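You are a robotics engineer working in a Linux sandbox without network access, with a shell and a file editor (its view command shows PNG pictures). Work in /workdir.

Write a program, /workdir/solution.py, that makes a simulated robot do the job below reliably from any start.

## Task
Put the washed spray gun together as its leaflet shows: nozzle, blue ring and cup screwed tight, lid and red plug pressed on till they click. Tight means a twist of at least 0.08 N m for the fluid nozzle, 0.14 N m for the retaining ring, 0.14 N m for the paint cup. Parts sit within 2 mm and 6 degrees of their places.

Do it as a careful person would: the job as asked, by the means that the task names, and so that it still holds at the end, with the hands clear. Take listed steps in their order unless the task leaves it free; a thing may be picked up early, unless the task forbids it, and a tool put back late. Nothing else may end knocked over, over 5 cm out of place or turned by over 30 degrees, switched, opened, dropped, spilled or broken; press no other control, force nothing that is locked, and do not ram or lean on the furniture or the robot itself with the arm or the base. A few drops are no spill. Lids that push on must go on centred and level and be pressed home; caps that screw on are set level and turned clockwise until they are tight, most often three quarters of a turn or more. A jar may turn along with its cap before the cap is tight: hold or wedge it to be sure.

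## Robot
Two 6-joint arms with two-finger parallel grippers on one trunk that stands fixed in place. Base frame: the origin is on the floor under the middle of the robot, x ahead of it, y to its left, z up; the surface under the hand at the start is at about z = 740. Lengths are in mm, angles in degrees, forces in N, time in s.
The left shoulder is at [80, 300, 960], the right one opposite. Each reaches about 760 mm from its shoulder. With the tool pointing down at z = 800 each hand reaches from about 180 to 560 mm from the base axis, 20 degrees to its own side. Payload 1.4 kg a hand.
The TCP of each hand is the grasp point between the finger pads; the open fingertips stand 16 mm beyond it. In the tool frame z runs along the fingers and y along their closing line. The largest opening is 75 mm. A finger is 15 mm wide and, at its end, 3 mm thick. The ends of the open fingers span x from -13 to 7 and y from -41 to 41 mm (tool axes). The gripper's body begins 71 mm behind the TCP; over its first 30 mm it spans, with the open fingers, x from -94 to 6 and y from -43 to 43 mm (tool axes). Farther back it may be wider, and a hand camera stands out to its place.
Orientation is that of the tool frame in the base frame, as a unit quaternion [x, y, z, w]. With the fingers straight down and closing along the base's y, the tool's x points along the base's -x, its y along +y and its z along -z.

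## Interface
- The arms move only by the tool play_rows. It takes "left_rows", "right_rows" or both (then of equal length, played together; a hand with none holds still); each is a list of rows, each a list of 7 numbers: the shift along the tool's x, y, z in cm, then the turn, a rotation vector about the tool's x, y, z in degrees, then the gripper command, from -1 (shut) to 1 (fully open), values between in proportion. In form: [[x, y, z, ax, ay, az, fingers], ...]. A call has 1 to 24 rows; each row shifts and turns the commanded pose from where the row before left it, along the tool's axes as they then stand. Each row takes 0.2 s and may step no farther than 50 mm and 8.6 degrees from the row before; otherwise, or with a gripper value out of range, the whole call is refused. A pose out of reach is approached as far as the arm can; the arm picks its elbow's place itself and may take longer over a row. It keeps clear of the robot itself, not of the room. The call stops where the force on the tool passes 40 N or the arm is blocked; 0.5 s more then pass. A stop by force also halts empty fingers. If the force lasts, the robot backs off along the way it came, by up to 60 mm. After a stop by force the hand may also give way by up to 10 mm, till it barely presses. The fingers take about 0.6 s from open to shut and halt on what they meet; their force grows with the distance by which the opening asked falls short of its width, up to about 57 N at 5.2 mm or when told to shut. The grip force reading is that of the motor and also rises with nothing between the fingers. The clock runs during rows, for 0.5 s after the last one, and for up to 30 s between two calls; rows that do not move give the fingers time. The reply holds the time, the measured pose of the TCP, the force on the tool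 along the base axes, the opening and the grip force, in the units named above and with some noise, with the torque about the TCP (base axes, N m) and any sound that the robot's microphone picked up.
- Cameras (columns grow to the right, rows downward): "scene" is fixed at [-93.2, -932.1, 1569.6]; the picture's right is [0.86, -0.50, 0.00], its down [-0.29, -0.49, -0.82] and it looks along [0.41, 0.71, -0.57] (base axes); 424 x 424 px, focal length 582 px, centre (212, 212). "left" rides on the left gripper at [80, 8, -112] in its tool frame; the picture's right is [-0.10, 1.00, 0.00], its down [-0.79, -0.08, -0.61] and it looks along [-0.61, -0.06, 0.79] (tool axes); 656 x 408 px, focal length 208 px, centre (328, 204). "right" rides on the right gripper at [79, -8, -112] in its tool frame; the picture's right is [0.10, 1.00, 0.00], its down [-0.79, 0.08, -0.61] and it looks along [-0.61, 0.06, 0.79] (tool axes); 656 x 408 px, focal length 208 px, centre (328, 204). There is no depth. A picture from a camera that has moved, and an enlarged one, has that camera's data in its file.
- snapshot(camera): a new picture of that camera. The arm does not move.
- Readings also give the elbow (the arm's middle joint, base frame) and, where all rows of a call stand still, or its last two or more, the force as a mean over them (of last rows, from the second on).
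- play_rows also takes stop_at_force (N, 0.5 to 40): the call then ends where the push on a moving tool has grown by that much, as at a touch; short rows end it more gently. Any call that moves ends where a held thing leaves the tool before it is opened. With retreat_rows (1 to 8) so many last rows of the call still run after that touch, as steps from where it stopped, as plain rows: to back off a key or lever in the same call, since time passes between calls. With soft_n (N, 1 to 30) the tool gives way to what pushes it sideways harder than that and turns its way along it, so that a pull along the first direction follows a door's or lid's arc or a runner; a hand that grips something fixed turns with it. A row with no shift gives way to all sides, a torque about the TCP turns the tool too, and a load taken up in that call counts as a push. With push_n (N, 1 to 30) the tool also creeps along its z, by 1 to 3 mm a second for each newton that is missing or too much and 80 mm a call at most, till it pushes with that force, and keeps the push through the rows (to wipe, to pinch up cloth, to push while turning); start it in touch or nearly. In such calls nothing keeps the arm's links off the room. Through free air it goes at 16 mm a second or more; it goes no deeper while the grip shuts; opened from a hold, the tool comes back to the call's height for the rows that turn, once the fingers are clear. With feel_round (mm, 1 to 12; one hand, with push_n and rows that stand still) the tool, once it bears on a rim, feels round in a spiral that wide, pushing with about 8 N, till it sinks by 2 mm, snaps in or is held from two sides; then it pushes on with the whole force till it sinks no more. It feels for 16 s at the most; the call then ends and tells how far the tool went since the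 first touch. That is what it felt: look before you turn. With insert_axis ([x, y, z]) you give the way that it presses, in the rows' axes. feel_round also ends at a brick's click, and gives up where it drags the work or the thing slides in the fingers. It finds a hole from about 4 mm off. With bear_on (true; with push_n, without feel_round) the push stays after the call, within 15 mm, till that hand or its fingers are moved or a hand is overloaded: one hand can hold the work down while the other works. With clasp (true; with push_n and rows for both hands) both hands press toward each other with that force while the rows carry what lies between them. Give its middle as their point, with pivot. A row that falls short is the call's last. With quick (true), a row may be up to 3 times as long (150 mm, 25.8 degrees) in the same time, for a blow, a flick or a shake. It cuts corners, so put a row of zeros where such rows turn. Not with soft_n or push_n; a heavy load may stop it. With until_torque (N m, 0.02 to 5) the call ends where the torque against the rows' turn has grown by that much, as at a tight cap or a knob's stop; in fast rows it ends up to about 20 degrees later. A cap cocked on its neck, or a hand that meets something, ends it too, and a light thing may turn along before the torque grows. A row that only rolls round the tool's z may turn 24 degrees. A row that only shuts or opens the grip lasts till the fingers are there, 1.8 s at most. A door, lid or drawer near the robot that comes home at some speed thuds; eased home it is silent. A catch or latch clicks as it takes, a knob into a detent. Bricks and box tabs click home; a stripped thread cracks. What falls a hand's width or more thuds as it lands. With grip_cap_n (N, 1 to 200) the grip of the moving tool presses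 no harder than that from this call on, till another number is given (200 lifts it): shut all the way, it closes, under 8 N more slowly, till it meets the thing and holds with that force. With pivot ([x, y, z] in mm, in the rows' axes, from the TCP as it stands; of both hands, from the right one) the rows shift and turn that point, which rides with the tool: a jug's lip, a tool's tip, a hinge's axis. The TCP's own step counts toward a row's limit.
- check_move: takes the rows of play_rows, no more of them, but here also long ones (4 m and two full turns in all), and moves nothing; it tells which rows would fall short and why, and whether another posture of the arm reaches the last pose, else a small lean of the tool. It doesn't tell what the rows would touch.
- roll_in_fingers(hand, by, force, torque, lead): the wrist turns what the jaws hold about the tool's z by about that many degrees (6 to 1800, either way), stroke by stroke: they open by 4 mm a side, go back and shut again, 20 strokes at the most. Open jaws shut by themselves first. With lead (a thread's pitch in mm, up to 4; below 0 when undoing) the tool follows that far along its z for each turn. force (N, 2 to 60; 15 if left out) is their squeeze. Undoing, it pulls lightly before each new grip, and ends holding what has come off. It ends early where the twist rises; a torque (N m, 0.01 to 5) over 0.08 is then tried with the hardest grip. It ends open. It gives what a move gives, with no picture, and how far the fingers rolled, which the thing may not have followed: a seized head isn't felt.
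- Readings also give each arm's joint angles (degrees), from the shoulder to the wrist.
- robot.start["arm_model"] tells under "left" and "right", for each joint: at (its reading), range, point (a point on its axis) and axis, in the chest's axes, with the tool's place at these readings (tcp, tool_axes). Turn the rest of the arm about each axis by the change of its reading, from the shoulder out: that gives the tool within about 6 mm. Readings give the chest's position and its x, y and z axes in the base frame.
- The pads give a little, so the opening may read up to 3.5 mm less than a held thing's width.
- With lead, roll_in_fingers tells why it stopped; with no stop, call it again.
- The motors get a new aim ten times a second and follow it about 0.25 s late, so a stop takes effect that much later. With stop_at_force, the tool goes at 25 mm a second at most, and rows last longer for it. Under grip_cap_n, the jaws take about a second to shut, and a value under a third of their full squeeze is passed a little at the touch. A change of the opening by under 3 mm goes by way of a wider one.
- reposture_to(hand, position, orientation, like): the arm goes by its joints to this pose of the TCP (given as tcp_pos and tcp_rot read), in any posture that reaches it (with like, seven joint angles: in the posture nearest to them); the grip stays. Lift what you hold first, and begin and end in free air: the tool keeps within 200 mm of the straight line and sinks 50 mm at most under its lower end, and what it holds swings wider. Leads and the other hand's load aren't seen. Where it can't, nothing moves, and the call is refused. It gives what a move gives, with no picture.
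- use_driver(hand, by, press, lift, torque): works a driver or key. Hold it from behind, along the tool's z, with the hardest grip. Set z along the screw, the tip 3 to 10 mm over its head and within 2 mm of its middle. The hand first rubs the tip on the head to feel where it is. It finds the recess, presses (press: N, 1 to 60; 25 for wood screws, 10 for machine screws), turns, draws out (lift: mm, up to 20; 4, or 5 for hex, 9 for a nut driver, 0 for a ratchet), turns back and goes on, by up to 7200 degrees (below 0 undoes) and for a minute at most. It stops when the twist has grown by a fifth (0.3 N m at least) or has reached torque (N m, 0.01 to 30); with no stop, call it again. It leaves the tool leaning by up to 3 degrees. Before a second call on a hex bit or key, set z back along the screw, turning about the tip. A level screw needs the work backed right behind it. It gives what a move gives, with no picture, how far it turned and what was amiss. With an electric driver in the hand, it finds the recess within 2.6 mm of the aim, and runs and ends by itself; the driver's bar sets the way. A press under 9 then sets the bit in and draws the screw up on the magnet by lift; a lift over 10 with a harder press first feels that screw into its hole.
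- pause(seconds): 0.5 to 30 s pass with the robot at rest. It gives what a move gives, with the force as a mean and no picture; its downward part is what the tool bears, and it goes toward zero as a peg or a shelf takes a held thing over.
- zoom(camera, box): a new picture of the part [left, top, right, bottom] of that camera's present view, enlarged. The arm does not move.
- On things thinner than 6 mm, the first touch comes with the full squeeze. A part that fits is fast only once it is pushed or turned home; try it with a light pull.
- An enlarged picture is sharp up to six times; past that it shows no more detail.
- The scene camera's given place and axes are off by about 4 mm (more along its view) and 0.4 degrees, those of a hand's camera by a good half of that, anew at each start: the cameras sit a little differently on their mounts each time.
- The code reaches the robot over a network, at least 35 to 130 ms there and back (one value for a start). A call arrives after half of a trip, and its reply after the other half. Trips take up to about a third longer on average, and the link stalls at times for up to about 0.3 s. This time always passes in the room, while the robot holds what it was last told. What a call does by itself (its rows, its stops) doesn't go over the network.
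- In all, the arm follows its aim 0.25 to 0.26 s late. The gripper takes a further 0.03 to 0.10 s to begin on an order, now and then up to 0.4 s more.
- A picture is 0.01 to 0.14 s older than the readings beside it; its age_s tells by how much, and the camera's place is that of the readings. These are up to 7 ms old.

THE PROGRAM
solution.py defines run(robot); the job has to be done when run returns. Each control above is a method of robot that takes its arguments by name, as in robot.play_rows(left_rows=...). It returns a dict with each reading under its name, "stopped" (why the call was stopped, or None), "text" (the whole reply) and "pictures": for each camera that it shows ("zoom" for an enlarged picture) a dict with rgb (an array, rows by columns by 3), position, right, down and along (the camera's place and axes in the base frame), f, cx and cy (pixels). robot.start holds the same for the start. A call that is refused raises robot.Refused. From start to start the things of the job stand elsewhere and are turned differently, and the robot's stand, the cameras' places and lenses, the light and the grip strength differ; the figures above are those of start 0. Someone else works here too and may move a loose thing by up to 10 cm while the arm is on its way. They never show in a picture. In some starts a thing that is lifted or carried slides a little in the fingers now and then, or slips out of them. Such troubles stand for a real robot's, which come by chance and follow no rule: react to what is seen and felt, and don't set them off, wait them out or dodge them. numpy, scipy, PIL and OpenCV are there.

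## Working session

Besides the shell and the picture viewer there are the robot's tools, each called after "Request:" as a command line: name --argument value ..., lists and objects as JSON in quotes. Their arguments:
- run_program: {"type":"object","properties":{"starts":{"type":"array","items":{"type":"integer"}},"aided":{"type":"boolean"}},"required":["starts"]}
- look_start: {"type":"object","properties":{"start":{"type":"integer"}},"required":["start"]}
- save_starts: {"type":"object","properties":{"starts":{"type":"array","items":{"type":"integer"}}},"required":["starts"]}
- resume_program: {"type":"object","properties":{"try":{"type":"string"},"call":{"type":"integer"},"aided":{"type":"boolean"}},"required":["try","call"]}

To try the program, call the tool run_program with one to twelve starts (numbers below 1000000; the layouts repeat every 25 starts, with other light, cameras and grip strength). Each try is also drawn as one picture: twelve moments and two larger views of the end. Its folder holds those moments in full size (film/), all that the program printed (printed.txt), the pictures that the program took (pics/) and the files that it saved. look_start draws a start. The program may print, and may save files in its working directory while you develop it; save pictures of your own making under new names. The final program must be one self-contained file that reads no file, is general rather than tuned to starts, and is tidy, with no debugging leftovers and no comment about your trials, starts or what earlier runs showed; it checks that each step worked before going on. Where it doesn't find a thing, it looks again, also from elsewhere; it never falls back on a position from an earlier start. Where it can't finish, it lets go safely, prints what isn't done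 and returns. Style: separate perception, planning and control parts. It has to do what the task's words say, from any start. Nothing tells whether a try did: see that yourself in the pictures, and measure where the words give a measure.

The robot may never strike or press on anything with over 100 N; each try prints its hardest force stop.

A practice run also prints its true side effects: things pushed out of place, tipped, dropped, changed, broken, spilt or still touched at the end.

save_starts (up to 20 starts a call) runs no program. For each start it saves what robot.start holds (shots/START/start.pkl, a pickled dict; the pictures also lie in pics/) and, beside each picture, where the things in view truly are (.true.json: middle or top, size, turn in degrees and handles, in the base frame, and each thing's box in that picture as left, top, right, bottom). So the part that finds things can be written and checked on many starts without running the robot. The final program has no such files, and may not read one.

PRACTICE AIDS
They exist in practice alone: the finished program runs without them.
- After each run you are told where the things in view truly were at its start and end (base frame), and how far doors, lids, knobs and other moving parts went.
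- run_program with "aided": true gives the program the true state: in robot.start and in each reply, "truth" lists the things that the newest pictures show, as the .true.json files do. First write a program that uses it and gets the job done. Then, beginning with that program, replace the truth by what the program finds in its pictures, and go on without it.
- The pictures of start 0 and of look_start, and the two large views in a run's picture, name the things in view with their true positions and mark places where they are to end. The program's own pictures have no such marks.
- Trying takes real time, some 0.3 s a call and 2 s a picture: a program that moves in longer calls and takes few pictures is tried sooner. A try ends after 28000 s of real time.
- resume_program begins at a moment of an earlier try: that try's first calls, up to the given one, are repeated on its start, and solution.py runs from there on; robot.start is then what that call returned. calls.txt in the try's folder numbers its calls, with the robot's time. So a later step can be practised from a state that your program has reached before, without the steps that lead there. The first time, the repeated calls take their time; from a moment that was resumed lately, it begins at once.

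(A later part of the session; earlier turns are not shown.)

```bash
cd /workdir && ls && wc -l src/*.py && cat src/k_plan.py
```

```text
build.sh
cache
dev
old
pics
runs
shots
solution.py
src
start0
   309 src/a_geom.py
   144 src/b_calib.py
    86 src/c_table.py
   331 src/d_fit.py
   141 src/e_parts.py
   167 src/f_survey.py
   111 src/g_close.py
    54 src/h_bench.py
   463 src/k_plan.py
   326 src/m_control.py
   258 src/n_scout.py
   420 src/o_fitter.py
   168 src/p_job.py
  2978 total


# =====================================================================================
# Planning: what is in the way
# =====================================================================================

@dataclass
class Obstacle:
    """A box, or with `round` a cylinder about its z, grown by `pad`."""
    pose: Pose
    half: tuple
    pad: float = 0.0
    round: bool = False


def rod(a, b, radius):
    along = unit(np.subtract(b, a) + 1e-6)
    across = unit(np.cross(along, [0.6, 0.48, 0.64]))
    axes = np.array([across, np.cross(along, across), along]).T
    return Obstacle(Pose(np.add(a, b) / 2, axes), (0, 0, np.linalg.norm(np.subtract(b, a)) / 2), radius)


def drum(frame, radius, low, high):
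    return Obstacle(frame @ upright([0, 0, (low + high) / 2]), (radius, radius, (high - low) / 2), round=True)


def block(frame, x, y, z):
    return Obstacle(frame @ upright(np.mean([x, y, z], axis=1)), np.ptp([x, y, z], axis=1) / 2)


class Room:
    """A set of obstacles that tells the distance to the nearest."""

    def __init__(self, obstacles):
        self.places = np.array([o.pose.p for o in obstacles])[:, None]
        self.axes = np.array([o.pose.R for o in obstacles])
        self.halves = np.array([o.half for o in obstacles], float)[:, None]
        self.pads = np.array([o.pad for o in obstacles])[:, None]
        self.round = np.array([o.round for o in obstacles])

    def distance(self, points):
        local = np.abs((points - self.places) @ self.axes)
        local[self.round, :, 0] = np.hypot(local[self.round, :, 0], local[self.round, :, 1])
        local[self.round, :, 1] = 0
        beyond = local - self.halves
        return (np.linalg.norm(np.maximum(beyond, 0), axis=2) + np.minimum(beyond.max(2), 0) - self.pads).min(0)


def gun_obstacles(gun):
    """gun: the frame at the top of the head, with x toward the handle."""
    aside, height = INLET_FROM_HEAD
    inlet = gun @ upright([-aside, 0, height])
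    handle = gun @ Pose(np.array([71.5, 0, -112.5]), turn([0, 14.4, 0]))
    rods = [((128, 0, -125), (148, 0, -130), 8), ((15, 0, -52), (92, 0, -65), 10), ((-15, 0, -76), (-aside, 0, -76), 11),
            ((0, -28, -103), (0, 28, -103), 11)]
    return ([drum(gun, 7, -21, 0), drum(gun, 18, -145, -20.7), drum(inlet, 7, -13, 0), drum(inlet, 11, -35, -12),
             block(handle, (-59, 59), (-12, 12), (-16, 16)),
             block(gun, (50, 90), (-28, 28), (-181, -96)), block(gun, (-32, 112), (-42, 42), (-181, -174))]
            + [rod(gun.out(a), gun.out(b), radius) for a, b, radius in rods])


def body_obstacle(body):
    return drum(body.pose, body.shape.radius, body.shape.bottom, body.shape.top)


CAMERA_BALL = (np.array([75.0, 0.0, -121.0]), 25.0)


def arm_obstacles(arm, q):
    """One arm as it stands in the way of the other, with the berth that the robot keeps between them."""
    tool, joints = arm.model.tool(q), arm.model.joints(q)
    wide = arm.opening / 2
    solids = [rod(joints[1], joints[2], 50), rod(joints[2], joints[3], 45), rod(joints[3], joints[4], 42),
              rod(joints[4], tool.out([-44, 0, -110]), 42), block(tool, (-94, 8), (-wide - 40, wide + 40), (-101, -50)),
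              block(tool, (-60, 7), (-wide - 25, wide + 25), (-50, -20)),
              block(tool, (-25, 7), (-wide - 10, wide + 10), (-20, 16)),
              rod(tool.out([0, 0, -120]), tool.out(CAMERA_BALL[0]), CAMERA_BALL[1] + 8)]
    return [replace(solid, pad=solid.pad + 25) for solid in solids]


def strung(a, b, count):
    return np.linspace(np.array(a, float), np.array(b, float), count)


@functools.lru_cache(64)
def finger_points(openings):
    """Points on the edges of the fingers, in the tool frame, at one opening or several."""
    solids = [solid for opening in np.ravel(openings) for solid in hand_solids(opening)[:4]]
    return np.vstack([strung(a, b, 5 if a[2] > 0 else 8) for solid in solids for a, b in zip(solid[:4], solid[4:])])


def root_points(opening):
    """Points all over the backs of the fingers, where these grow thick, in the tool frame."""
    backs = [strung(strung(solid[2], solid[3], 6), strung(solid[6], solid[7], 6), 9)[2:] for solid in hand_solids(opening)[2:4]]
    return np.reshape(backs, (-1, 3))


def bulk_balls(model, q):
    """Balls that cover the arm and the hand, but for the fingers."""
    tool, joints = model.tool(q), model.joints(q)
    plate = [(x, y, -85) for x in (-80, -44, -8) for y in (-31, 0, 31)]
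    groups = [(tool.out(plate), 22), (tool.out(strung((10, 0, -120), (60, 0, -120), 3)), 18),
              (tool.out([CAMERA_BALL[0]]), CAMERA_BALL[1]), (strung(tool.out([-44, 0, -120]), joints[4], 3), 40),
              (strung(joints[4], joints[3], 3), 42), (strung(joints[3], joints[2], 7), 45)]
    return np.vstack([g for g, _ in groups]), np.concatenate([np.full(len(g), radius) for g, radius in groups])


def load_points(body):
    """Points round a held body, in its pose's parent frame."""
    angles = np.radians(np.arange(0, 360, 30))
    heights = np.linspace(0, body.shape.top, 4)
    return body.pose.out([(body.shape.radius * np.cos(a), body.shape.radius * np.sin(a), z) for a in angles for z in heights])


# =====================================================================================
# Planning: grasps, viewpoints and paths
# =====================================================================================

FINGER_GAP = 6.0        # between each open finger and the part, where there is room
LEANS = range(5, 56, 5)


@dataclass
class Grasp:
    """A way to take a part."""
    body: Body          # the part, as it was seen
    pose: Pose          # of the tool on it
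    width: float
    opening: float
    lift: np.ndarray    # the way from there into free air
    put: float = 0.0    # the hand's heading at the gun
    span: tuple = ()    # the headings that it can have there; none if the grasp only serves to move the part

    def on(self, body):
        """The tool's pose on the part as it is seen now."""
        if body.lies:
            twist = wrap(bearing(body.axis) - bearing(self.body.axis)) * (not body.on_head)
        else:
            twist = wrap(body.yaw - self.body.yaw, 60) * (body.shape.period == 60)
        return self.pose.turned(UP * twist, self.body.middle).shifted(body.middle - self.body.middle)


def grasp_pose(part, foot, heading, lean):
    """The tool's pose that holds the upright part, whose lowest point is at foot, between the fingertips."""
    axes = tool_axes(heading, lean)
    short = np.interp(lean, (12, 37, 60, 85), (5, 0, 0, -5))
    return Pose(foot + part.pinch * UP - short * level_way(heading) - axes @ FINGER_CORNER, axes)


def kept_over(floor, pose):
    """The tool's pose, raised as far as its fingers need to clear the floor."""
    return pose.shifted(UP * max(floor + 1 - pose.out(finger_points(0))[:, 2].min(), 0))


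def fitting_holds(part, body, facing, lean):
    """Poses of the tool in which it holds the part so that this stands upright when the hand has that lean."""
    if body.lies:
        headings = [bearing(body.axis)]
    else:
        headings = facing + (wrap(body.yaw - facing, 60) + np.array([-60, 0, 60]) if part.by_flats else np.arange(-110, 111, 10))
    poses = [grasp_pose(part, body.pose.p, heading, lean).turned(swing(UP, body.axis), body.pose.p) for heading in headings]
    return [kept_over(body.lowest, pose) for pose in poses] if body.lies else poses


def standing_holds(part, body, facing):
    """Holds that serve to move a standing part; the fingers may stop short of its middle.

    Each is: the tool's pose, the width that the fingers shut to, how much wider they have to open, and a cost.
    """
    high, width = replace(part, pinch=part.highest_pinch), 2 * part.shape.radius if part.by_flats else part.width
    leans, headings, holds = (0, 15, 30, 40, 45, 50, 53, 56, 58), facing + np.arange(-110, 111, 10), []
    for lean, heading, short in itertools.product(leans, headings, (0, 0.07, 0.14, 0.2)):
        pose = grasp_pose(high, body.pose.p - short * width * level_way(heading), heading, lean)
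        holds.append((pose.turned(swing(UP, body.axis), body.pose.p), width, 0, 10 * short))
    return holds


def lying_holds(part, body, facing):
    """Such holds for a part that has fallen over; the fingers may take it by its ends, or askew and turn it as they shut."""
    length, waist = part.shape.top, body.pose.out([0, 0, part.waist])
    if body.on_head:
        ways = [(heading, waist, part.width, 0, 0) for heading in facing + np.arange(-100, 101, 20)]
    else:
        ways = [(bearing(body.axis) + way + askew, waist, part.width, 20 * np.tan(abs(askew) * RAD), abs(askew) / 12)
                for way in (0, 180) for askew in (0, -13, 13, -26, 26, -39, 39)]
        ways += [(bearing(body.axis) + way + askew, body.middle, length, part.width * abs(askew) * RAD, 1 + abs(askew) / 12)
                 for way in (90, -90) for askew in (0, -13, 13, -26, 26) if length < 60]
    holds = []
    for (heading, point, width, more, cost), lean in itertools.product(ways, (-42, -34, *range(-20, 31, 10), 37, 43, 50, 57)):
        axes = tool_axes(heading, lean)
        pose = kept_over(body.lowest, Pose(point - axes @ [0, 0, 11], axes))
        holds.append((pose, width, more, cost + 3 * (body.on_head and lean > -30)))
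    return holds + (neck_holds(part, body) if part.neck and not body.on_head else [])


def neck_holds(part, body):
    """Holds on the neck of a lying part, from its side and with the hand rolled, for when it lies across the arm's reach."""
    (height, width), holds = part.neck, []
    clear_of_body = [(0, 25), (0, 45), (180, 20), (180, 0), (180, -20), (180, -40)]
    for (way, lean), tip in itertools.product(clear_of_body, (-56, -42, -25, 25, 42, 56)):
        axes = turn(body.axis * tip) @ tool_axes(bearing(body.axis) + way, lean)
        holds.append((Pose(body.pose.out([0, 0, height]) - axes @ [0, 0, 10], axes), width, 0, 4))
    return holds


def shoves(bench, name):
    """Ways to slide a loose part along the table, first those that leave it most in the open and within reach."""
    body, room = bench.loose[name], Room(bench.things(name))

    def openness(way):
        place = body.middle + way
        column = strung([*place[:2], bench.table + 5], [*place[:2], bench.table + 200], 12)
        return min(room.distance(column).min(), 70) - 0.5 * max(abs(place[0] - 450) - 130, 0)

    def is_clear(way):
        points = load_points(body) + 3 * UP
        return room.distance(strung(points, points + way, 7).reshape(-1, 3)).min() > min(room.distance(points).min() - 3, 0)
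    ways = [level_way(heading) * far for heading in range(0, 360, 30) for far in (30, 60)]
    return sorted((way for way in ways if openness(way) > openness(0) - 2 and is_clear(way)), key=openness, reverse=True)


def shoving_poses(body, way, facing):
    """Poses of the tool with the tips of its shut fingers behind a part, each with a cost."""
    ahead, attitudes = unit(way), [(10, 0), (30, 0), (48, 0), *itertools.product((35, 48, 58), (-90, -55, 55, 90))]
    rear = ((load_points(body) - body.middle) @ ahead).min()
    for aside, (lean, roll), gap in itertools.product(range(-75, 76, 25), attitudes, (7, 13, 22)):
        axes = tool_axes(facing + aside, lean, roll)
        pose = Pose(body.middle + (rear - gap) * ahead - axes @ [0, 0, 16] - body.shape.reach * UP, axes)
        yield kept_over(body.lowest + min(body.middle[2] - body.lowest - 2, 3), pose), gap / 10 + abs(roll) / 200


def free_spots(bench, name, shoulder):
    """Places on the table with room round them for a hand and the named part, the handiest first."""
    spots = np.array([(x, y, bench.table + 5) for x in range(350, 601, 30) for y in range(-360, 361, 30)])
    room = Room(bench.things(name)).distance(spots)
    merit = np.minimum(room, 80) - 0.2 * np.abs(np.linalg.norm((spots - shoulder)[:, :2], axis=1) - 400)
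    return [spots[n] - 5 * UP for n in np.argsort(-merit) if room[n] > 40][:6]


class Planner:
    """Judges the poses of one arm among obstacles."""
    BERTH = 16.0        # kept on the way

    def __init__(self, arm, obstacles, tried=()):
        self.arm, self.model, self.obstacles, self.room = arm, arm.model, obstacles, Room(obstacles)
        self.shoulder, self.opening, self.load = arm.chain.shoulder, arm.opening, arm.load
        self.tried = tried      # poses of the tool in grasps that came to nothing

    def angles(self, pose):
        """Joint angles for a pose, or None."""
        facing = self.facing(pose.p)
        q = self.model.motor_angles(pose, np.array([-facing, 25, 90, 30, 90, 0.6 * wrap(tool_heading(pose) - facing)]))
        return q if q is not None and self.arm.chain.margin(q) > 3 and self.model.bend(q) > 32 else None

    def clearances(self, q, opening, load=None, graze=0.0):
        """How far the fingers, with what they hold, and the rest of the arm stay from everything.

        The ends of the fingers count as `graze` higher than they are, where they are meant to come near what is below.
        """
        tool = self.model.tool(q)
        tips = tool.out(finger_points(opening) if load is None else np.vstack([finger_points(opening), load_points(load)]))
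        tips[:, 2] = np.maximum(tips[:, 2], tips[:, 2].min() + graze)
        centres, radii = bulk_balls(self.model, q)
        gaps = self.room.distance(np.vstack([tips, centres]))
        return gaps[:len(tips)].min(), (gaps[len(tips):] - radii).min()

    def clearance(self, q):
        return min(self.clearances(q, self.opening, self.load))

    def cost(self, pose, opening, tip_room=6.0):
        """Low for a pose well within reach and well clear; infinite for one that cannot be had."""
        q = self.angles(pose)
        if q is None:
            return np.inf
        tips, bulk = self.clearances(q, opening, graze=4.0)
        if tips < tip_room / 3 or bulk < 4:
            return np.inf
        tight = [1 - self.arm.chain.margin(q) / 20, 1 - (self.model.bend(q) - 32) / 30, 1 - tips / tip_room, 1 - bulk / 25]
        return float((np.maximum(tight, 0) ** 2).sum())

    def facing(self, point):
        return bearing(point - self.shoulder)

    def is_free(self, start, goal):
        """Whether the straight way between two postures keeps its berth, or near its ends what they have."""
        tools = [self.arm.chain.pose(q) for q in (start, goal)]
        length = np.linalg.norm(tools[1].p - tools[0].p) + 3 * np.abs(goal - start).max()
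        first, last = (min(gap, 0.7 * gap) for gap in map(self.clearance, (start, goal)))
        shares = np.linspace(0, 1, int(length / 20) + 3)[1:-1]
        berths = np.minimum(first + 0.06 * shares * length, last + 0.06 * (1 - shares) * length).clip(max=self.BERTH)
        return all(self.clearance(start + t * (goal - start)) >= berth for t, berth in zip(shares, berths))

    def path(self, goal, start=None):
        """Joint angles to pass on a free way to the goal, ending with it; or None."""
        ends = [self.arm.q if start is None else start, goal]
        if any(end is None for end in ends) or self.clearance(goal) < 1:
            return None
        if self.is_free(*ends):
            return [goal]
        stops = np.array(ends + [self.rest_angles()] + [q for end in ends for q in self.retreats(end)])
        lengths = np.abs(stops[:, None] - stops).max(2) + 5
        is_free = functools.lru_cache(None)(lambda a, b: self.is_free(stops[a], stops[b]))
        while (onward := dijkstra(lengths, indices=1, return_predecessors=True)[1])[0] >= 0:
            way = [0]
            while way[-1] != 1:
                way.append(onward[way[-1]])
            blocked = next((leg for leg in zip(way, way[1:]) if not is_free(*sorted(leg))), None)
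            if blocked is None:
                return list(stops[way[1:]])
            lengths[blocked] = lengths[blocked[::-1]] = np.inf
        return None

    def retreats(self, q):
        """Postures that lead away from this one: small steps toward more room while it is tight, then free air around."""
        def shifted(shifts):
            tool = self.model.tool(q)
            return [near for near in (self.angles(tool.shifted(shift)) for shift in shifts) if near is not None]

        def merit(near):
            return min(self.clearance(near), 2 * self.BERTH) + 0.1 * self.model.tool(near).p[2]
        steps, facing = [], self.facing(self.model.tool(q).p)
        while self.clearance(q) < self.BERTH + 4 and len(steps) < 8:
            around = [UP * up + level_way(way) * 12 for up in (0, 20) for way in range(0, 360, 45)] + [20 * UP]
            best = max((near for near in shifted(around) if self.is_free(q, near)), key=merit, default=q)
            if merit(best) < merit(q) + 0.5:
                break
            steps.append(q := best)
        backs = ((0, 0), (25, 0), (70, 0), (130, 0), (70, 50), (70, -50), (70, 90), (70, -90))
        shifts = [UP * up - far * level_way(facing + aside) for up in (20, 55, 110, 180, 260) for far, aside in backs]
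        return steps + [far for far in shifted(shifts) if self.clearance(far) > self.BERTH]

    def way_out(self, above):
        """Where the tool can go from a tight place: to this pose above it or, if something is over the hand, slantwise."""
        def room(goal):
            postures = [self.angles(tool.shifted(share * (goal.p - tool.p))) for share in (0.25, 0.5, 0.75, 1)]
            return min(-np.inf if q is None else self.clearance(q) for q in postures)
        tool = self.arm.tool
        if not -np.inf < room(above) < min(self.clearance(self.arm.q) - 2, 0):
            return above
        return max([above] + [tool.shifted(15 * UP + 30 * level_way(way)) for way in range(0, 360, 45)], key=room)

    def paces(self, path):
        """How far the tool may go in a row on each leg of a path; the arm cuts corners, so less where it is tight."""
        gaps = np.array([self.clearance(q) for q in [self.arm.q] + path])
        return np.clip(2.5 * np.minimum(gaps[1:], gaps[:-1]), 15, 40)

    def leads_out(self, grasp):
        """Whether there is a free way between this grasp and the open, even with the part between the open fingers."""
        loaded = copy.copy(self)
        loaded.opening = grasp.opening
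        loaded.load = Body(grasp.body.shape, grasp.pose.inverse() @ grasp.body.pose) if grasp.width else None
        return loaded.path(self.rest_angles(), self.angles(grasp.pose.shifted(grasp.lift))) is not None

    def rest_angles(self):
        side = SIDE[self.arm.hand]
        return self.angles(Pose(np.array([300, side * 340, 1000.0]), tool_axes(side * 5, 30)))

    def blockage(self, eye, body):
        """Zero where the eye has a free sight of the body; it grows as obstacles come between."""
        way = unit(eye - body.middle)
        line = strung(body.middle + way * (body.shape.reach + 20), eye - way * 50, 20)
        return max(0.0, 1 - self.room.distance(line).min() / min(body.shape.radius + 6, 20))

    def viewpoint(self, point, headings, elevations, distances, dislike):
        """Joint angles from which the camera sees the point below its fingers, or None. dislike: a cost for its place."""
        best, best_cost = None, np.inf
        for heading, elevation, distance in itertools.product(headings, elevations, distances):
            eye = point - distance * (level_way(heading) * np.cos(elevation * RAD) - UP * np.sin(elevation * RAD))
            for below in (22, 32, 12):
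                cost = dislike(eye) + distance / 500 + abs(below - 22) / 100
                if cost < best_cost:
                    axes = tool_axes(heading, 52.4 - elevation + below)
                    pose = Pose(eye - axes @ self.model.mount().p, axes)
                    cost += self.cost(pose, self.opening, tip_room=40)
                    if cost < best_cost:
                        best, best_cost = pose, cost
        return None if best is None else self.angles(best)

    def turning_span(self, part, foot, lean, rise):
        """The widest run of headings in which the hand can hold the part at this place and rise from it, and the cost of each."""
        headings = self.facing(foot) + np.arange(-70, 71, 10)
        poses = [grasp_pose(part, foot, heading, lean) for heading in headings]
        opening = part.width + 2 * FINGER_GAP
        costs = np.array([np.inf if self.angles(pose.shifted(rise * UP)) is None else self.cost(pose, opening) for pose in poses])
        runs = [list(run) for good, run in itertools.groupby(range(len(costs)), lambda n: costs[n] < 0.45) if good]
        run = max(runs, key=len, default=[])
        return headings[run], costs[run]

    def best_turning(self, part, foot, rise):
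        """The lean at which the hand can turn the part farthest at this place, and the lowest and highest heading; or None."""
        spans = [(lean, self.turning_span(part, foot, lean, rise)[0]) for lean in LEANS]
        lean, span = max(spans, key=lambda pair: min(len(pair[1]), 14) - abs(pair[0] - 28) / 15)
        return (lean, span[0], span[-1]) if len(span) > 3 else None

    def approach(self, body, pose, width, gap, more=0.0):
        """The cost of taking the body in this pose and lifting it clear, and the grasp; or None."""
        opening, heading = width + more + 2 * gap, tool_heading(pose)
        cost = self.cost(pose, (opening, width), gap) + (wrap(heading - self.facing(pose.p)) / 200) ** 2
        rise, back = 2 * body.middle[2] - body.lowest + 25 - pose.out(FINGER_CORNER)[2], -level_way(heading)
        back *= -1 if pose.R[:, 2] @ back > 0.2 else 1
        up = unit(np.cross(back, pose.R[:, 1]))
        up = up * np.sign(up[2]) if width and body.lies else UP
        lifts = [rise * up, rise * (up + 0.6 * back), 18 * up + (body.shape.radius + 35) * back]
        for rank, lift in enumerate(lifts if np.isfinite(cost) else ()):
            worst = max(self.cost(pose.shifted(lift * share), (opening, width), gap) for share in (0.25, 0.5, 1))
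            if np.isfinite(worst):
                cost += min(self.blockage(pose.out(self.model.mount().p) + lift / 2, body), 1)
                cost += max(1 - self.room.distance(pose.out(root_points(opening))).min() / 12, 0) ** 2
                cost += sum(0.4 for other in self.tried if np.linalg.norm(rotvec(other.R @ pose.R.T)) < 15)
                return cost + worst / 2 + 0.15 * rank ** 2, Grasp(body, pose, width, opening, lift)
        return None

    def best_first(self, takes):
        """Of these (cost, grasp), the best few that the hand can get to."""
        return filter(self.leads_out, [grasp for _, grasp in sorted(takes, key=lambda take: take[0])[:8]])

    def fitting_grasp(self, part, body, seat, rise, yaw, gap):
        """The best way to take the part and bring it to a seat, or None. yaw: how it should stand there, or None."""
        found = []
        for lean in range(50, 96, 5) if body.lies else LEANS:
            holds = fitting_holds(part, body, self.facing(body.middle), lean)
            takes = [self.approach(body, pose, part.width, gap) for pose in holds]
            span, costs = self.turning_span(part, seat, lean, rise) if any(takes) else ((), ())
            if len(span) < (3 if part.fit == "screw" else 1):
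                continue
            middle = (span[0] + span[-1]) / 2
            for cost, grasp in filter(None, takes):
                wanted = middle
                if yaw is not None and not body.lies:
                    wanted += wrap(tool_heading(grasp.pose) + yaw - body.yaw - middle, 180)
                put = float(np.clip(wanted, span[0], span[-1]))
                cost += ((lean - 30) / 50) ** 2 + np.interp(put, span, costs)
                cost += ((put - middle) / 70) ** 2 + (put != wanted) + max(0, 1 - np.ptp(span) / 70)
                found.append((cost, replace(grasp, put=put, span=(span[0], span[-1]))))
        return next(self.best_first(found), None)

    def moving_grasps(self, part, body, gap):
        """The ways to take the part that only serve to move it, the best first."""
        holds = (lying_holds if body.lies else standing_holds)(part, body, self.facing(body.middle))
        return self.best_first([(take[0] + cost, take[1]) for pose, width, more, cost in holds
                                if (take := self.approach(body, pose, width, gap, more))])

    def shoving_start(self, body, way):
        """The best way to set the shut fingers behind the part so that they can shove it that way, or None."""
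        beside, takes = Planner(self.arm, self.obstacles + [body_obstacle(body)], self.tried), []
        for pose, cost in shoving_poses(body, way, self.facing(body.middle)):
            if all(np.isfinite(self.cost(pose.shifted(way * share), 0, 3)) for share in (0.3, 0.6, 0.9, 1.15)):
                if take := beside.approach(body, pose, 0, 3, more=-6):
                    takes.append((take[0] + cost, take[1]))
        return next(beside.best_first(takes), None)

    def new_places(self, grasp, spots):
        """The same grasp at those spots where the hand can leave the part. One on its head is laid on its side if it can be."""
        body, pose, ahead = grasp.body, grasp.pose, level_way(tool_heading(grasp.pose))
        if body.on_head and pose.R[:, 2] @ ahead < -0.5:
            body, pose = body.turned(swing(body.axis, ahead)), pose.turned(swing(body.axis, ahead), body.middle)
        heading = bearing(body.axis) if body.lies and not body.on_head else tool_heading(pose)
        lowest = body.lowest + pose.p[2] - kept_over(body.lowest, pose).p[2]
        for spot, aside in itertools.product(spots, (0, 40, -40, 80, -80, 105, -105)):
            twist, shift = UP * wrap(self.facing(spot) + aside - heading), spot - [*body.middle[:2], lowest]
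            there = pose.turned(twist, body.middle).shifted(shift)
            if take := self.approach(body.turned(twist).shifted(shift), there, grasp.width, FINGER_GAP):
                yield take[1]
```

```bash
cd /workdir && cat src/o_fitter.py
```

```text
# =====================================================================================
# Control: fitting a part
# =====================================================================================

class Fitter:
    """One hand's work on one part, from the table to its seat on the gun."""
    HARD_GRIP = 45.0
    THREAD_TURNS = 3.0

    def __init__(self, mover, scout, bench, part):
        self.mover, self.scout, self.bench, self.part = mover, scout, bench, part
        self.arm, self.grasp = mover.nearest_first(self.seat)[0], None
        self.tried = []         # the tool's pose in each grasp so far
        self.origin = None      # the grasp as it was made on the table
        self.at_gun = False     # whether the hand has brought the part over its place
        self.turned = 0.0       # how far the part has been screwed on

    @property
    def holds(self):
        return self.arm.load is not None

    @property
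    def seat(self):
        return self.bench.over_place(self.part, self.part.seat)

    @property
    def hover(self):
        """A height at which the part is well clear of the gun."""
        return self.bench.stack(self.part.place, self.part.name).shape.top + 22

    @property
    def opening(self):
        """Of the fingers round the part at the gun."""
        return self.part.width + 2 * FINGER_GAP

    def planner(self, arm):
        return Planner(arm, self.bench.obstacles(self.part.name), self.tried)

    # ---- taking

    def way_to_gun(self, body):
        """A hand and its grasp, with which the part can be taken from there to the gun; or None."""
        bench, part = self.bench, PARTS[self.part.name]
        self.part = part = replace(part, pinch=max(part.pinch, bench.table + 1 - body.lowest))
        yaw = bearing(bench.gun.R[:, 0]) if part.lined_up else None
        for arm, gap in itertools.product(self.mover.nearest_first(body.middle), (FINGER_GAP, 3.5)):
            if grasp := self.planner(arm).fitting_grasp(part, body, self.seat, self.hover - part.seat, yaw, gap):
                return arm, grasp
        return None

    def way_to_move(self, body):
        """A hand, its grasp, and that grasp at a handier place, at best one from which the part can go to the gun; or None."""
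        first = None
        for gap, arm in itertools.product((FINGER_GAP, 3.5, 2.0), self.mover.nearest_first(body.middle)):
            planner, spots = self.planner(arm), free_spots(self.bench, self.part.name, arm.chain.shoulder)
            for grasp in itertools.islice(planner.moving_grasps(self.part, body, gap), 3):
                for place in itertools.islice(planner.new_places(grasp, spots), 7):
                    first = first or (arm, grasp, place)
                    if self.way_to_gun(place.body):
                        return arm, grasp, place
        return first

    def way_to_shove(self, body):
        """A hand, where it sets its shut fingers, and the way that it shoves the part from there; or None."""
        for way, arm in itertools.product(shoves(self.bench, self.part.name), self.mover.nearest_first(body.middle)):
            if start := self.planner(arm).shoving_start(body, way):
                return arm, start, way
        return None

    def bars(self, name):
        """Whether this part, once it is on the gun, will leave the hands too little room to take that loose one."""
        bench, shape, body = self.bench, self.part.shape, self.bench.loose[name]
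        tall = self.part.seat + shape.top >= self.hover + 10
        if name == self.part.name or not tall or np.hypot(*(body.middle - self.seat)[:2]) > 150:
            return False
        obstacles = bench.obstacles(name) + [replace(body_obstacle(Body(shape, upright(self.seat))), pad=8.0)]
        return not any(any(Planner(arm, obstacles).moving_grasps(PARTS[name], body, FINGER_GAP)) for arm in self.mover.arms)

    def move_aside(self):
        """Lays the loose part down in a handier place, or shoves it toward one if no hand can take it."""
        body = self.bench.loose[self.part.name]
        if move := self.way_to_move(body):
            self.pick(*move[:2])
            self.lay_down(move[2])
        elif move := self.way_to_shove(body):
            self.shove(*move)
        else:
            raise Trouble("no hand can get at it")
        if not self.scout.find_again(self.part.name):
            raise Trouble("it is not where it was left")

    def reach_down(self, goal, lift):
        """Brings the open fingers from free air round the part."""
        self.arm.go_line(goal.shifted(lift))
        self.arm.feel_way(goal.shifted(unit(lift) * 3))
        if np.linalg.norm(self.arm.settle(goal, across=0.8)) > 3:
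            raise Trouble(f"the fingers do not get round the {self.part.name}")

    def spot(self, span):
        """The loose part as the hand sees it now, or None; as it was last seen, if it is hidden from there."""
        body = self.bench.loose[self.part.name]
        if in_sight(self.arm.wide_view(), load_points(body), self.bench.bodies(self.part.name)).mean() < 0.5:
            return body
        fit = self.scout.spot(self.arm.picture_of(body.middle, body.shape.reach + span + 4), self.part, body, span)
        if fit:
            self.bench.loose[self.part.name] = fit.body
        return fit and fit.body

    def go_for(self, arm, grasp):
        """Brings the fingers to the loose part, after a look from above it. Returns the part as it was seen."""
        self.arm, self.grasp = arm, grasp
        self.tried.append(grasp.pose)
        self.mover.rest(self.mover.other(arm))
        arm.set_opening(grasp.opening)
        self.mover.travel(arm, grasp.pose.shifted(grasp.lift))
        body = self.spot(8)
        if body is None:
            raise Trouble(f"the {self.part.name} is not where it was")
        self.reach_down(grasp.on(body), grasp.lift)
        return body

    def shove(self, arm, start, way):
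        """Slides the loose part along the table with the shut fingers, which then go back as they came."""
        body = self.go_for(arm, start)
        behind = start.on(body)
        arm.feel_way(behind.shifted(1.15 * way))
        self.bench.loose[self.part.name] = body.shifted(way)
        arm.go_line(behind.shifted(UP), 40)
        arm.go_line(behind.shifted(start.lift), 40)

    def pick(self, arm, grasp):
        """Takes the loose part, after another look from between the fingers, and lifts it."""
        body = self.go_for(arm, grasp)
        body = self.spot(2) or body
        arm.settle(grasp.on(body), across=0.8)
        arm.take(replace(self.part, width=grasp.width), body)
        del self.bench.loose[self.part.name]
        self.origin = replace(grasp, pose=arm.tool)
        straight_up = in_holder(self.part, body, self.bench.table)
        arm.feel_way(arm.raised(16) if straight_up else arm.tool.shifted(16 * unit(grasp.lift) + UP))
        above = self.origin.pose.shifted(grasp.lift + UP * 16)
        if self.mover.planner(arm).clearance(arm.angles_for(above)) > 2:     # else it lay under something
            arm.go_line(above, 60)

    def lay_down(self, place):
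        """Leaves the held part on the table, about as this grasp has it."""
        arm, above = self.arm, place.pose.shifted(UP * min(place.lift[2] / 2, 20))
        arm.model.trim, self.at_gun = np.zeros(3), False
        self.mover.travel(arm, place.pose.shifted(place.lift))
        arm.go_line(above, 40)
        arm.settle(above, across=1.0, height=2.0)
        arm.touch_down(place.pose.shifted(-4 * UP))
        self.bench.loose[self.part.name] = straightened(arm.held)
        arm.set_opening(place.opening)
        arm.go_line(arm.tool.shifted(place.lift), 40)

    def put_away(self):
        """Leaves the held part where it was taken from, or else at a free spot."""
        spots = free_spots(self.bench, self.part.name, self.arm.chain.shoulder)
        place = self.origin or next(self.planner(self.arm).new_places(self.grasp, spots), None)
        if place is None:
            raise Trouble(f"there is no place for the {self.part.name}")
        self.lay_down(place)

    def abandon(self):
        """Lowers the held part onto whatever is below it, and lets go."""
        arm = self.arm
        for _ in range(3):
            arm.go_line(arm.tool.shifted(UP * (self.bench.table - arm.held.lowest)), 25, free=False, stop_at_force=8)
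        arm.set_opening(self.grasp.opening)
        self.mover.back_off(arm, 40)

    def grip_fitted(self):
        """Takes hold of the part where it stands on the gun."""
        _, low, high = self.reach_fitted()
        body = self.bench.fitted[self.part.name]
        self.arm.take(self.part, body)
        self.grasp = Grasp(body, self.arm.tool, self.part.width, self.opening, 50 * UP, (low + high) / 2, (low, high))
        self.origin = None

    def take_off(self):
        """Takes the part from the gun again."""
        if self.turned:
            self.strokes(self.turned + 60)
        self.grip_fitted()
        if self.part.fit == "press":
            self.arm.squeeze(self.HARD_GRIP)
        self.arm.go_line(self.arm.raised(self.hover - 16 - self.height), 15, free=False, stop_at_force=25)
        if self.height < self.part.rest + 5:
            self.withdraw()
            raise Trouble(f"the {self.part.name} does not come off")
        del self.bench.fitted[self.part.name]
        self.turned, self.at_gun = 0.0, True

    # ---- setting on

    def holding(self, height):
        """The tool's pose in which the held part stands upright at this height over its place."""
        tool, held = self.arm.tool, self.arm.held
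        level = swing(held.axis, UP)
        tool = tool.turned(level, held.pose.p)
        heading = self.grasp.put
        if self.part.lined_up:
            wanted = tool_heading(tool) + self.bench.out_of_line(held.turned(level))
            heading = np.clip(heading + wrap(wanted - heading, 180), *self.grasp.span)
        tool = tool.turned(UP * wrap(heading - tool_heading(tool)), held.pose.p)
        return tool.shifted(self.bench.over_place(self.part, height) - held.pose.p)

    @property
    def height(self):
        return self.bench.bearings(self.part, self.arm.held)[1] + self.arm.give

    def bring(self):
        """Carries the held part to just over its place, and finds how it lies in the fingers."""
        self.mover.travel(self.arm, self.holding(self.hover))
        self.scout.post_watcher(self.arm, self.bench.over_place(self.part, self.hover - 22))
        self.scout.find_held(self.arm, self.part)
        self.at_gun = True
        self.arm.settle(self.holding(self.hover - 16), self.arm.load.pose.p, across=1.0, height=2.0)

    def line_up(self, height):
        """Holds the part over its place till the cameras agree that it is."""
        for _ in range(3):
            self.arm.settle(self.holding(height), self.arm.load.pose.p)
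            self.scout.find_held(self.arm, self.part)
            aside, _, tilt = self.bench.bearings(self.part, self.arm.held)
            if aside < 1.3 and tilt < 2:
                return

    def lower(self):
        """Lowers the part to where it rests, feeling round where it meets a rim."""
        part = self.part
        for _ in range(3):
            self.arm.touch_down(self.holding(part.rest - 2.5 * (part.pinch > 0)))
            jam = self.height
            if jam < part.rest + min(3.2, 0.55 * (part.entry - part.rest)):
                return
            self.arm.feel_in(8 if part.fit == "press" else 5)
            if self.height > jam - 1.5:
                return

    def set_on(self):
        """Gets the held part down to where it rests on the gun."""
        arm, part = self.arm, self.part
        for _ in range(3):
            self.line_up(part.entry + 3)
            self.lower()
            self.scout.find_held(arm, part)
            aside, reached, tilt = self.bench.bearings(part, arm.held)
            if aside < 3.5 and reached < part.rest + 2.2 and tilt < (20 if part.fit == "set" else 5) and not arm.thudded:
                return
            arm.go_line(arm.raised(self.hover - 16 - reached), 20, free=False, stop_at_force=20)
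            if arm.thudded:
                raise Trouble("something has fallen")
            self.scout.find_held(arm, part)
        raise Trouble(f"the {part.name} does not go on")

    def press_home(self):
        """Presses till the part clicks, and eases off without ever pulling."""
        arm, top = self.arm, self.arm.tool
        arm.squeeze(self.HARD_GRIP)
        depth = max(arm.force[2], 0) / 2
        while not arm.clicked and arm.force[2] < 28 and depth < 25:
            depth += 2
            arm.follow([top.shifted(-UP * depth)], free=False, rest=2)
        while arm.force[2] > 13 and depth > 0:
            depth -= 1.5
            arm.follow([top.shifted(-UP * depth)], free=False)

    def withdraw(self):
        """Opens the fingers and lifts them off the gun."""
        arm = self.arm
        arm.set_opening(self.opening)
        stack = self.bench.stack(self.part.place)
        arm.go_line(arm.raised(stack.pose.p[2] + stack.shape.top + 20 - arm.tool.out(FINGER_CORNER)[2]), 40)

    def note_fitted(self, height, yaw):
        """Notes the part as standing upright on the gun."""
        place = self.bench.over_place(self.part, np.clip(height, self.part.seat, self.part.rest))
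        self.bench.fitted[self.part.name] = Body(self.part.shape, upright(place, yaw))
        self.at_gun = False

    def let_go(self, height):
        """Leaves the held part on the gun, where it should now stand at this height."""
        self.note_fitted(height, self.arm.held.yaw)
        self.withdraw()

    def put_on(self):
        """Gets the held part onto the gun, and lets go of it."""
        part = self.part
        self.bring()
        self.arm.clicked = self.arm.thudded = False
        self.set_on()
        if part.fit == "press":
            self.press_home()
        else:
            self.arm.ease_off()
        if part.fit == "screw":
            self.start_thread()
        self.let_go(part.rest if part.fit == "screw" else part.seat)
        if self.arm.thudded:
            self.at_gun = True
            raise Trouble("something has fallen")

    def fasten(self):
        """Screws the part tight, or presses it again if it has not clicked. Returns whether it is fast."""
        if self.part.fit == "screw":
            return self.strokes(-5 * 360)
        if self.part.fit == "press" and not self.arm.clicked:
            self.grip_fitted()
            self.press_home()
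            self.let_go(self.part.seat)
        return self.part.fit == "set" or self.arm.clicked

    # ---- turning

    def start_thread(self):
        """The first stroke, in the grip that brought the part."""
        self.mover.rest(self.mover.other(self.arm))
        start = self.holding(self.part.rest - 1.5)
        angle = self.grasp.span[0] - tool_heading(start)
        self.arm.go_round(start, self.arm.held.pose.p, angle, free=False, until_torque=self.part.torque)
        self.turned = max(tool_heading(start) - tool_heading(self.arm.tool), 0.0)
        self.arm.ease_off()

    def reach_fitted(self):
        """Brings the open fingers of the hand that can best turn the fitted part round it.

        Returns the lean of that hand, and the lowest and highest heading that it can have.
        """
        bench, part = self.bench, self.part
        lift = UP * (bench.stack(part.place).shape.top + 20 - part.seat - part.pinch)
        for arm in self.mover.nearest_first(self.seat):
            if turning := self.planner(arm).best_turning(part, self.seat, lift[2]):
                break
        else:
            raise Trouble(f"there is no room to turn the {part.name}")
        self.arm, (lean, low, high) = arm, turning
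        self.mover.rest(self.mover.other(arm))
        arm.set_opening(self.opening)
        self.mover.travel(arm, grasp_pose(part, self.seat, (low + high) / 2, lean).shifted(lift))
        bench.fitted[part.name] = body = self.look()
        if bench.bearings(part, body)[1] < part.rest + 2:
            self.note_fitted(bench.bearings(part, body)[1], body.yaw)
        self.mover.rest(self.mover.other(arm))
        foot, middle = bench.fitted[part.name].pose.p, (low + high) / 2
        heading = middle + part.by_flats * wrap(body.yaw - middle, 60)
        self.reach_down(grasp_pose(part, foot, heading, lean), lift + self.seat - foot)
        return turning

    def strokes(self, angle):
        """Turns the part where it stands on the gun by this angle (clockwise if negative), stroke by stroke.

        Ends early where a screwed part resists in two strokes running, and returns whether it did.
        """
        lean, low, high = self.reach_fitted()
        arm, part = self.arm, self.part
        way, end, resisted = np.sign(angle), tool_heading(arm.tool), 0
        while angle * way > 0.5 and resisted < 2:
            body = self.bench.fitted[part.name]
            stroke = min(angle * way, high - low)
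            start = (low + high) / 2 - way * stroke / 2
            start += part.by_flats * way * ((way * (body.yaw - start) + 5) % 60 - 5)
            pose = grasp_pose(part, body.pose.p, start, lean)
            arm.go_round(grasp_pose(part, body.pose.p, end, lean), body.pose.p, start - end, step=8)
            arm.settle(pose, across=1.0, height=1.2)
            asked = np.clip(start + way * stroke, low, high) - start
            turned, resists = self.stroke(pose, body, asked, gently=resisted > 0)
            resisted = (resisted + 1 if abs(turned) < 30 else 1) if resists else 0
            angle, end = angle - (way * max(way * turned, 20) if part.fit == "screw" else angle), start + turned
        self.withdraw()
        self.mover.travel(arm, arm.tool.turned(UP * ((low + high) / 2 - tool_heading(arm.tool)), self.seat))
        return resisted == 2

    def stroke(self, pose, body, angle, gently):
        """Grips the part in this pose, turns it and lets go. Returns how far the hand turned, and whether the part resisted."""
        arm, part = self.arm, self.part
        screwed, height = part.fit == "screw", self.bench.bearings(part, body)[1]
        lead = screwed * (part.rest - part.seat) / self.THREAD_TURNS / 360
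        arm.grip_part(part, self.HARD_GRIP if screwed else part.squeeze)
        before = tool_heading(arm.tool)
        stopped = arm.go_round(pose, body.pose.p, angle, -lead * angle, step=3 if gently else 6, free=False,
                               until_torque=(part.torque or 0.3) * (2 if angle > 0 else 1))
        turned = wrap(tool_heading(arm.tool) - before)
        self.turned = max(self.turned - screwed * turned, 0.0)
        arm.set_opening(self.opening)
        self.note_fitted(height + lead * turned, tool_heading(arm.tool) if part.by_flats else body.yaw + turned)
        return turned, "torque" in (stopped or "")

    # ---- checking

    def look(self, good=lambda body: True):
        """The part as it stands on the gun; seen from another side too, if it seems amiss."""
        seen = None
        for apart in (60, 40, 80):
            seen = self.scout.find_fitted(self.arm, self.part, apart) or seen
            if seen and good(seen):
                break
        if seen is None:
            raise Missing(self.part.name)
        return seen

    def sits(self, body):
        """Whether a body is where the part should end."""
        part = self.part
        aside, height, tilt = self.bench.bearings(part, body)
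        proud = 0.9 * (part.rest - part.seat) if part.fit == "press" else 1.7
        return aside < 2.6 and -1.7 < height - part.seat < proud and tilt < 4.5

    def is_seated(self):
        """Looks whether the part sits as it should, and notes how it stands."""
        part, body = self.part, self.look(self.sits)
        self.bench.fitted[part.name] = body
        if self.sits(body):
            loosely = part.fit == "set" and self.bench.bearings(part, body)[0] > 0.8
            x, y, _ = body.pose.p if loosely else self.seat
            self.bench.fitted[part.name] = Body(part.shape, upright([x, y, self.seat[2]], body.yaw))
        return self.sits(body)
```

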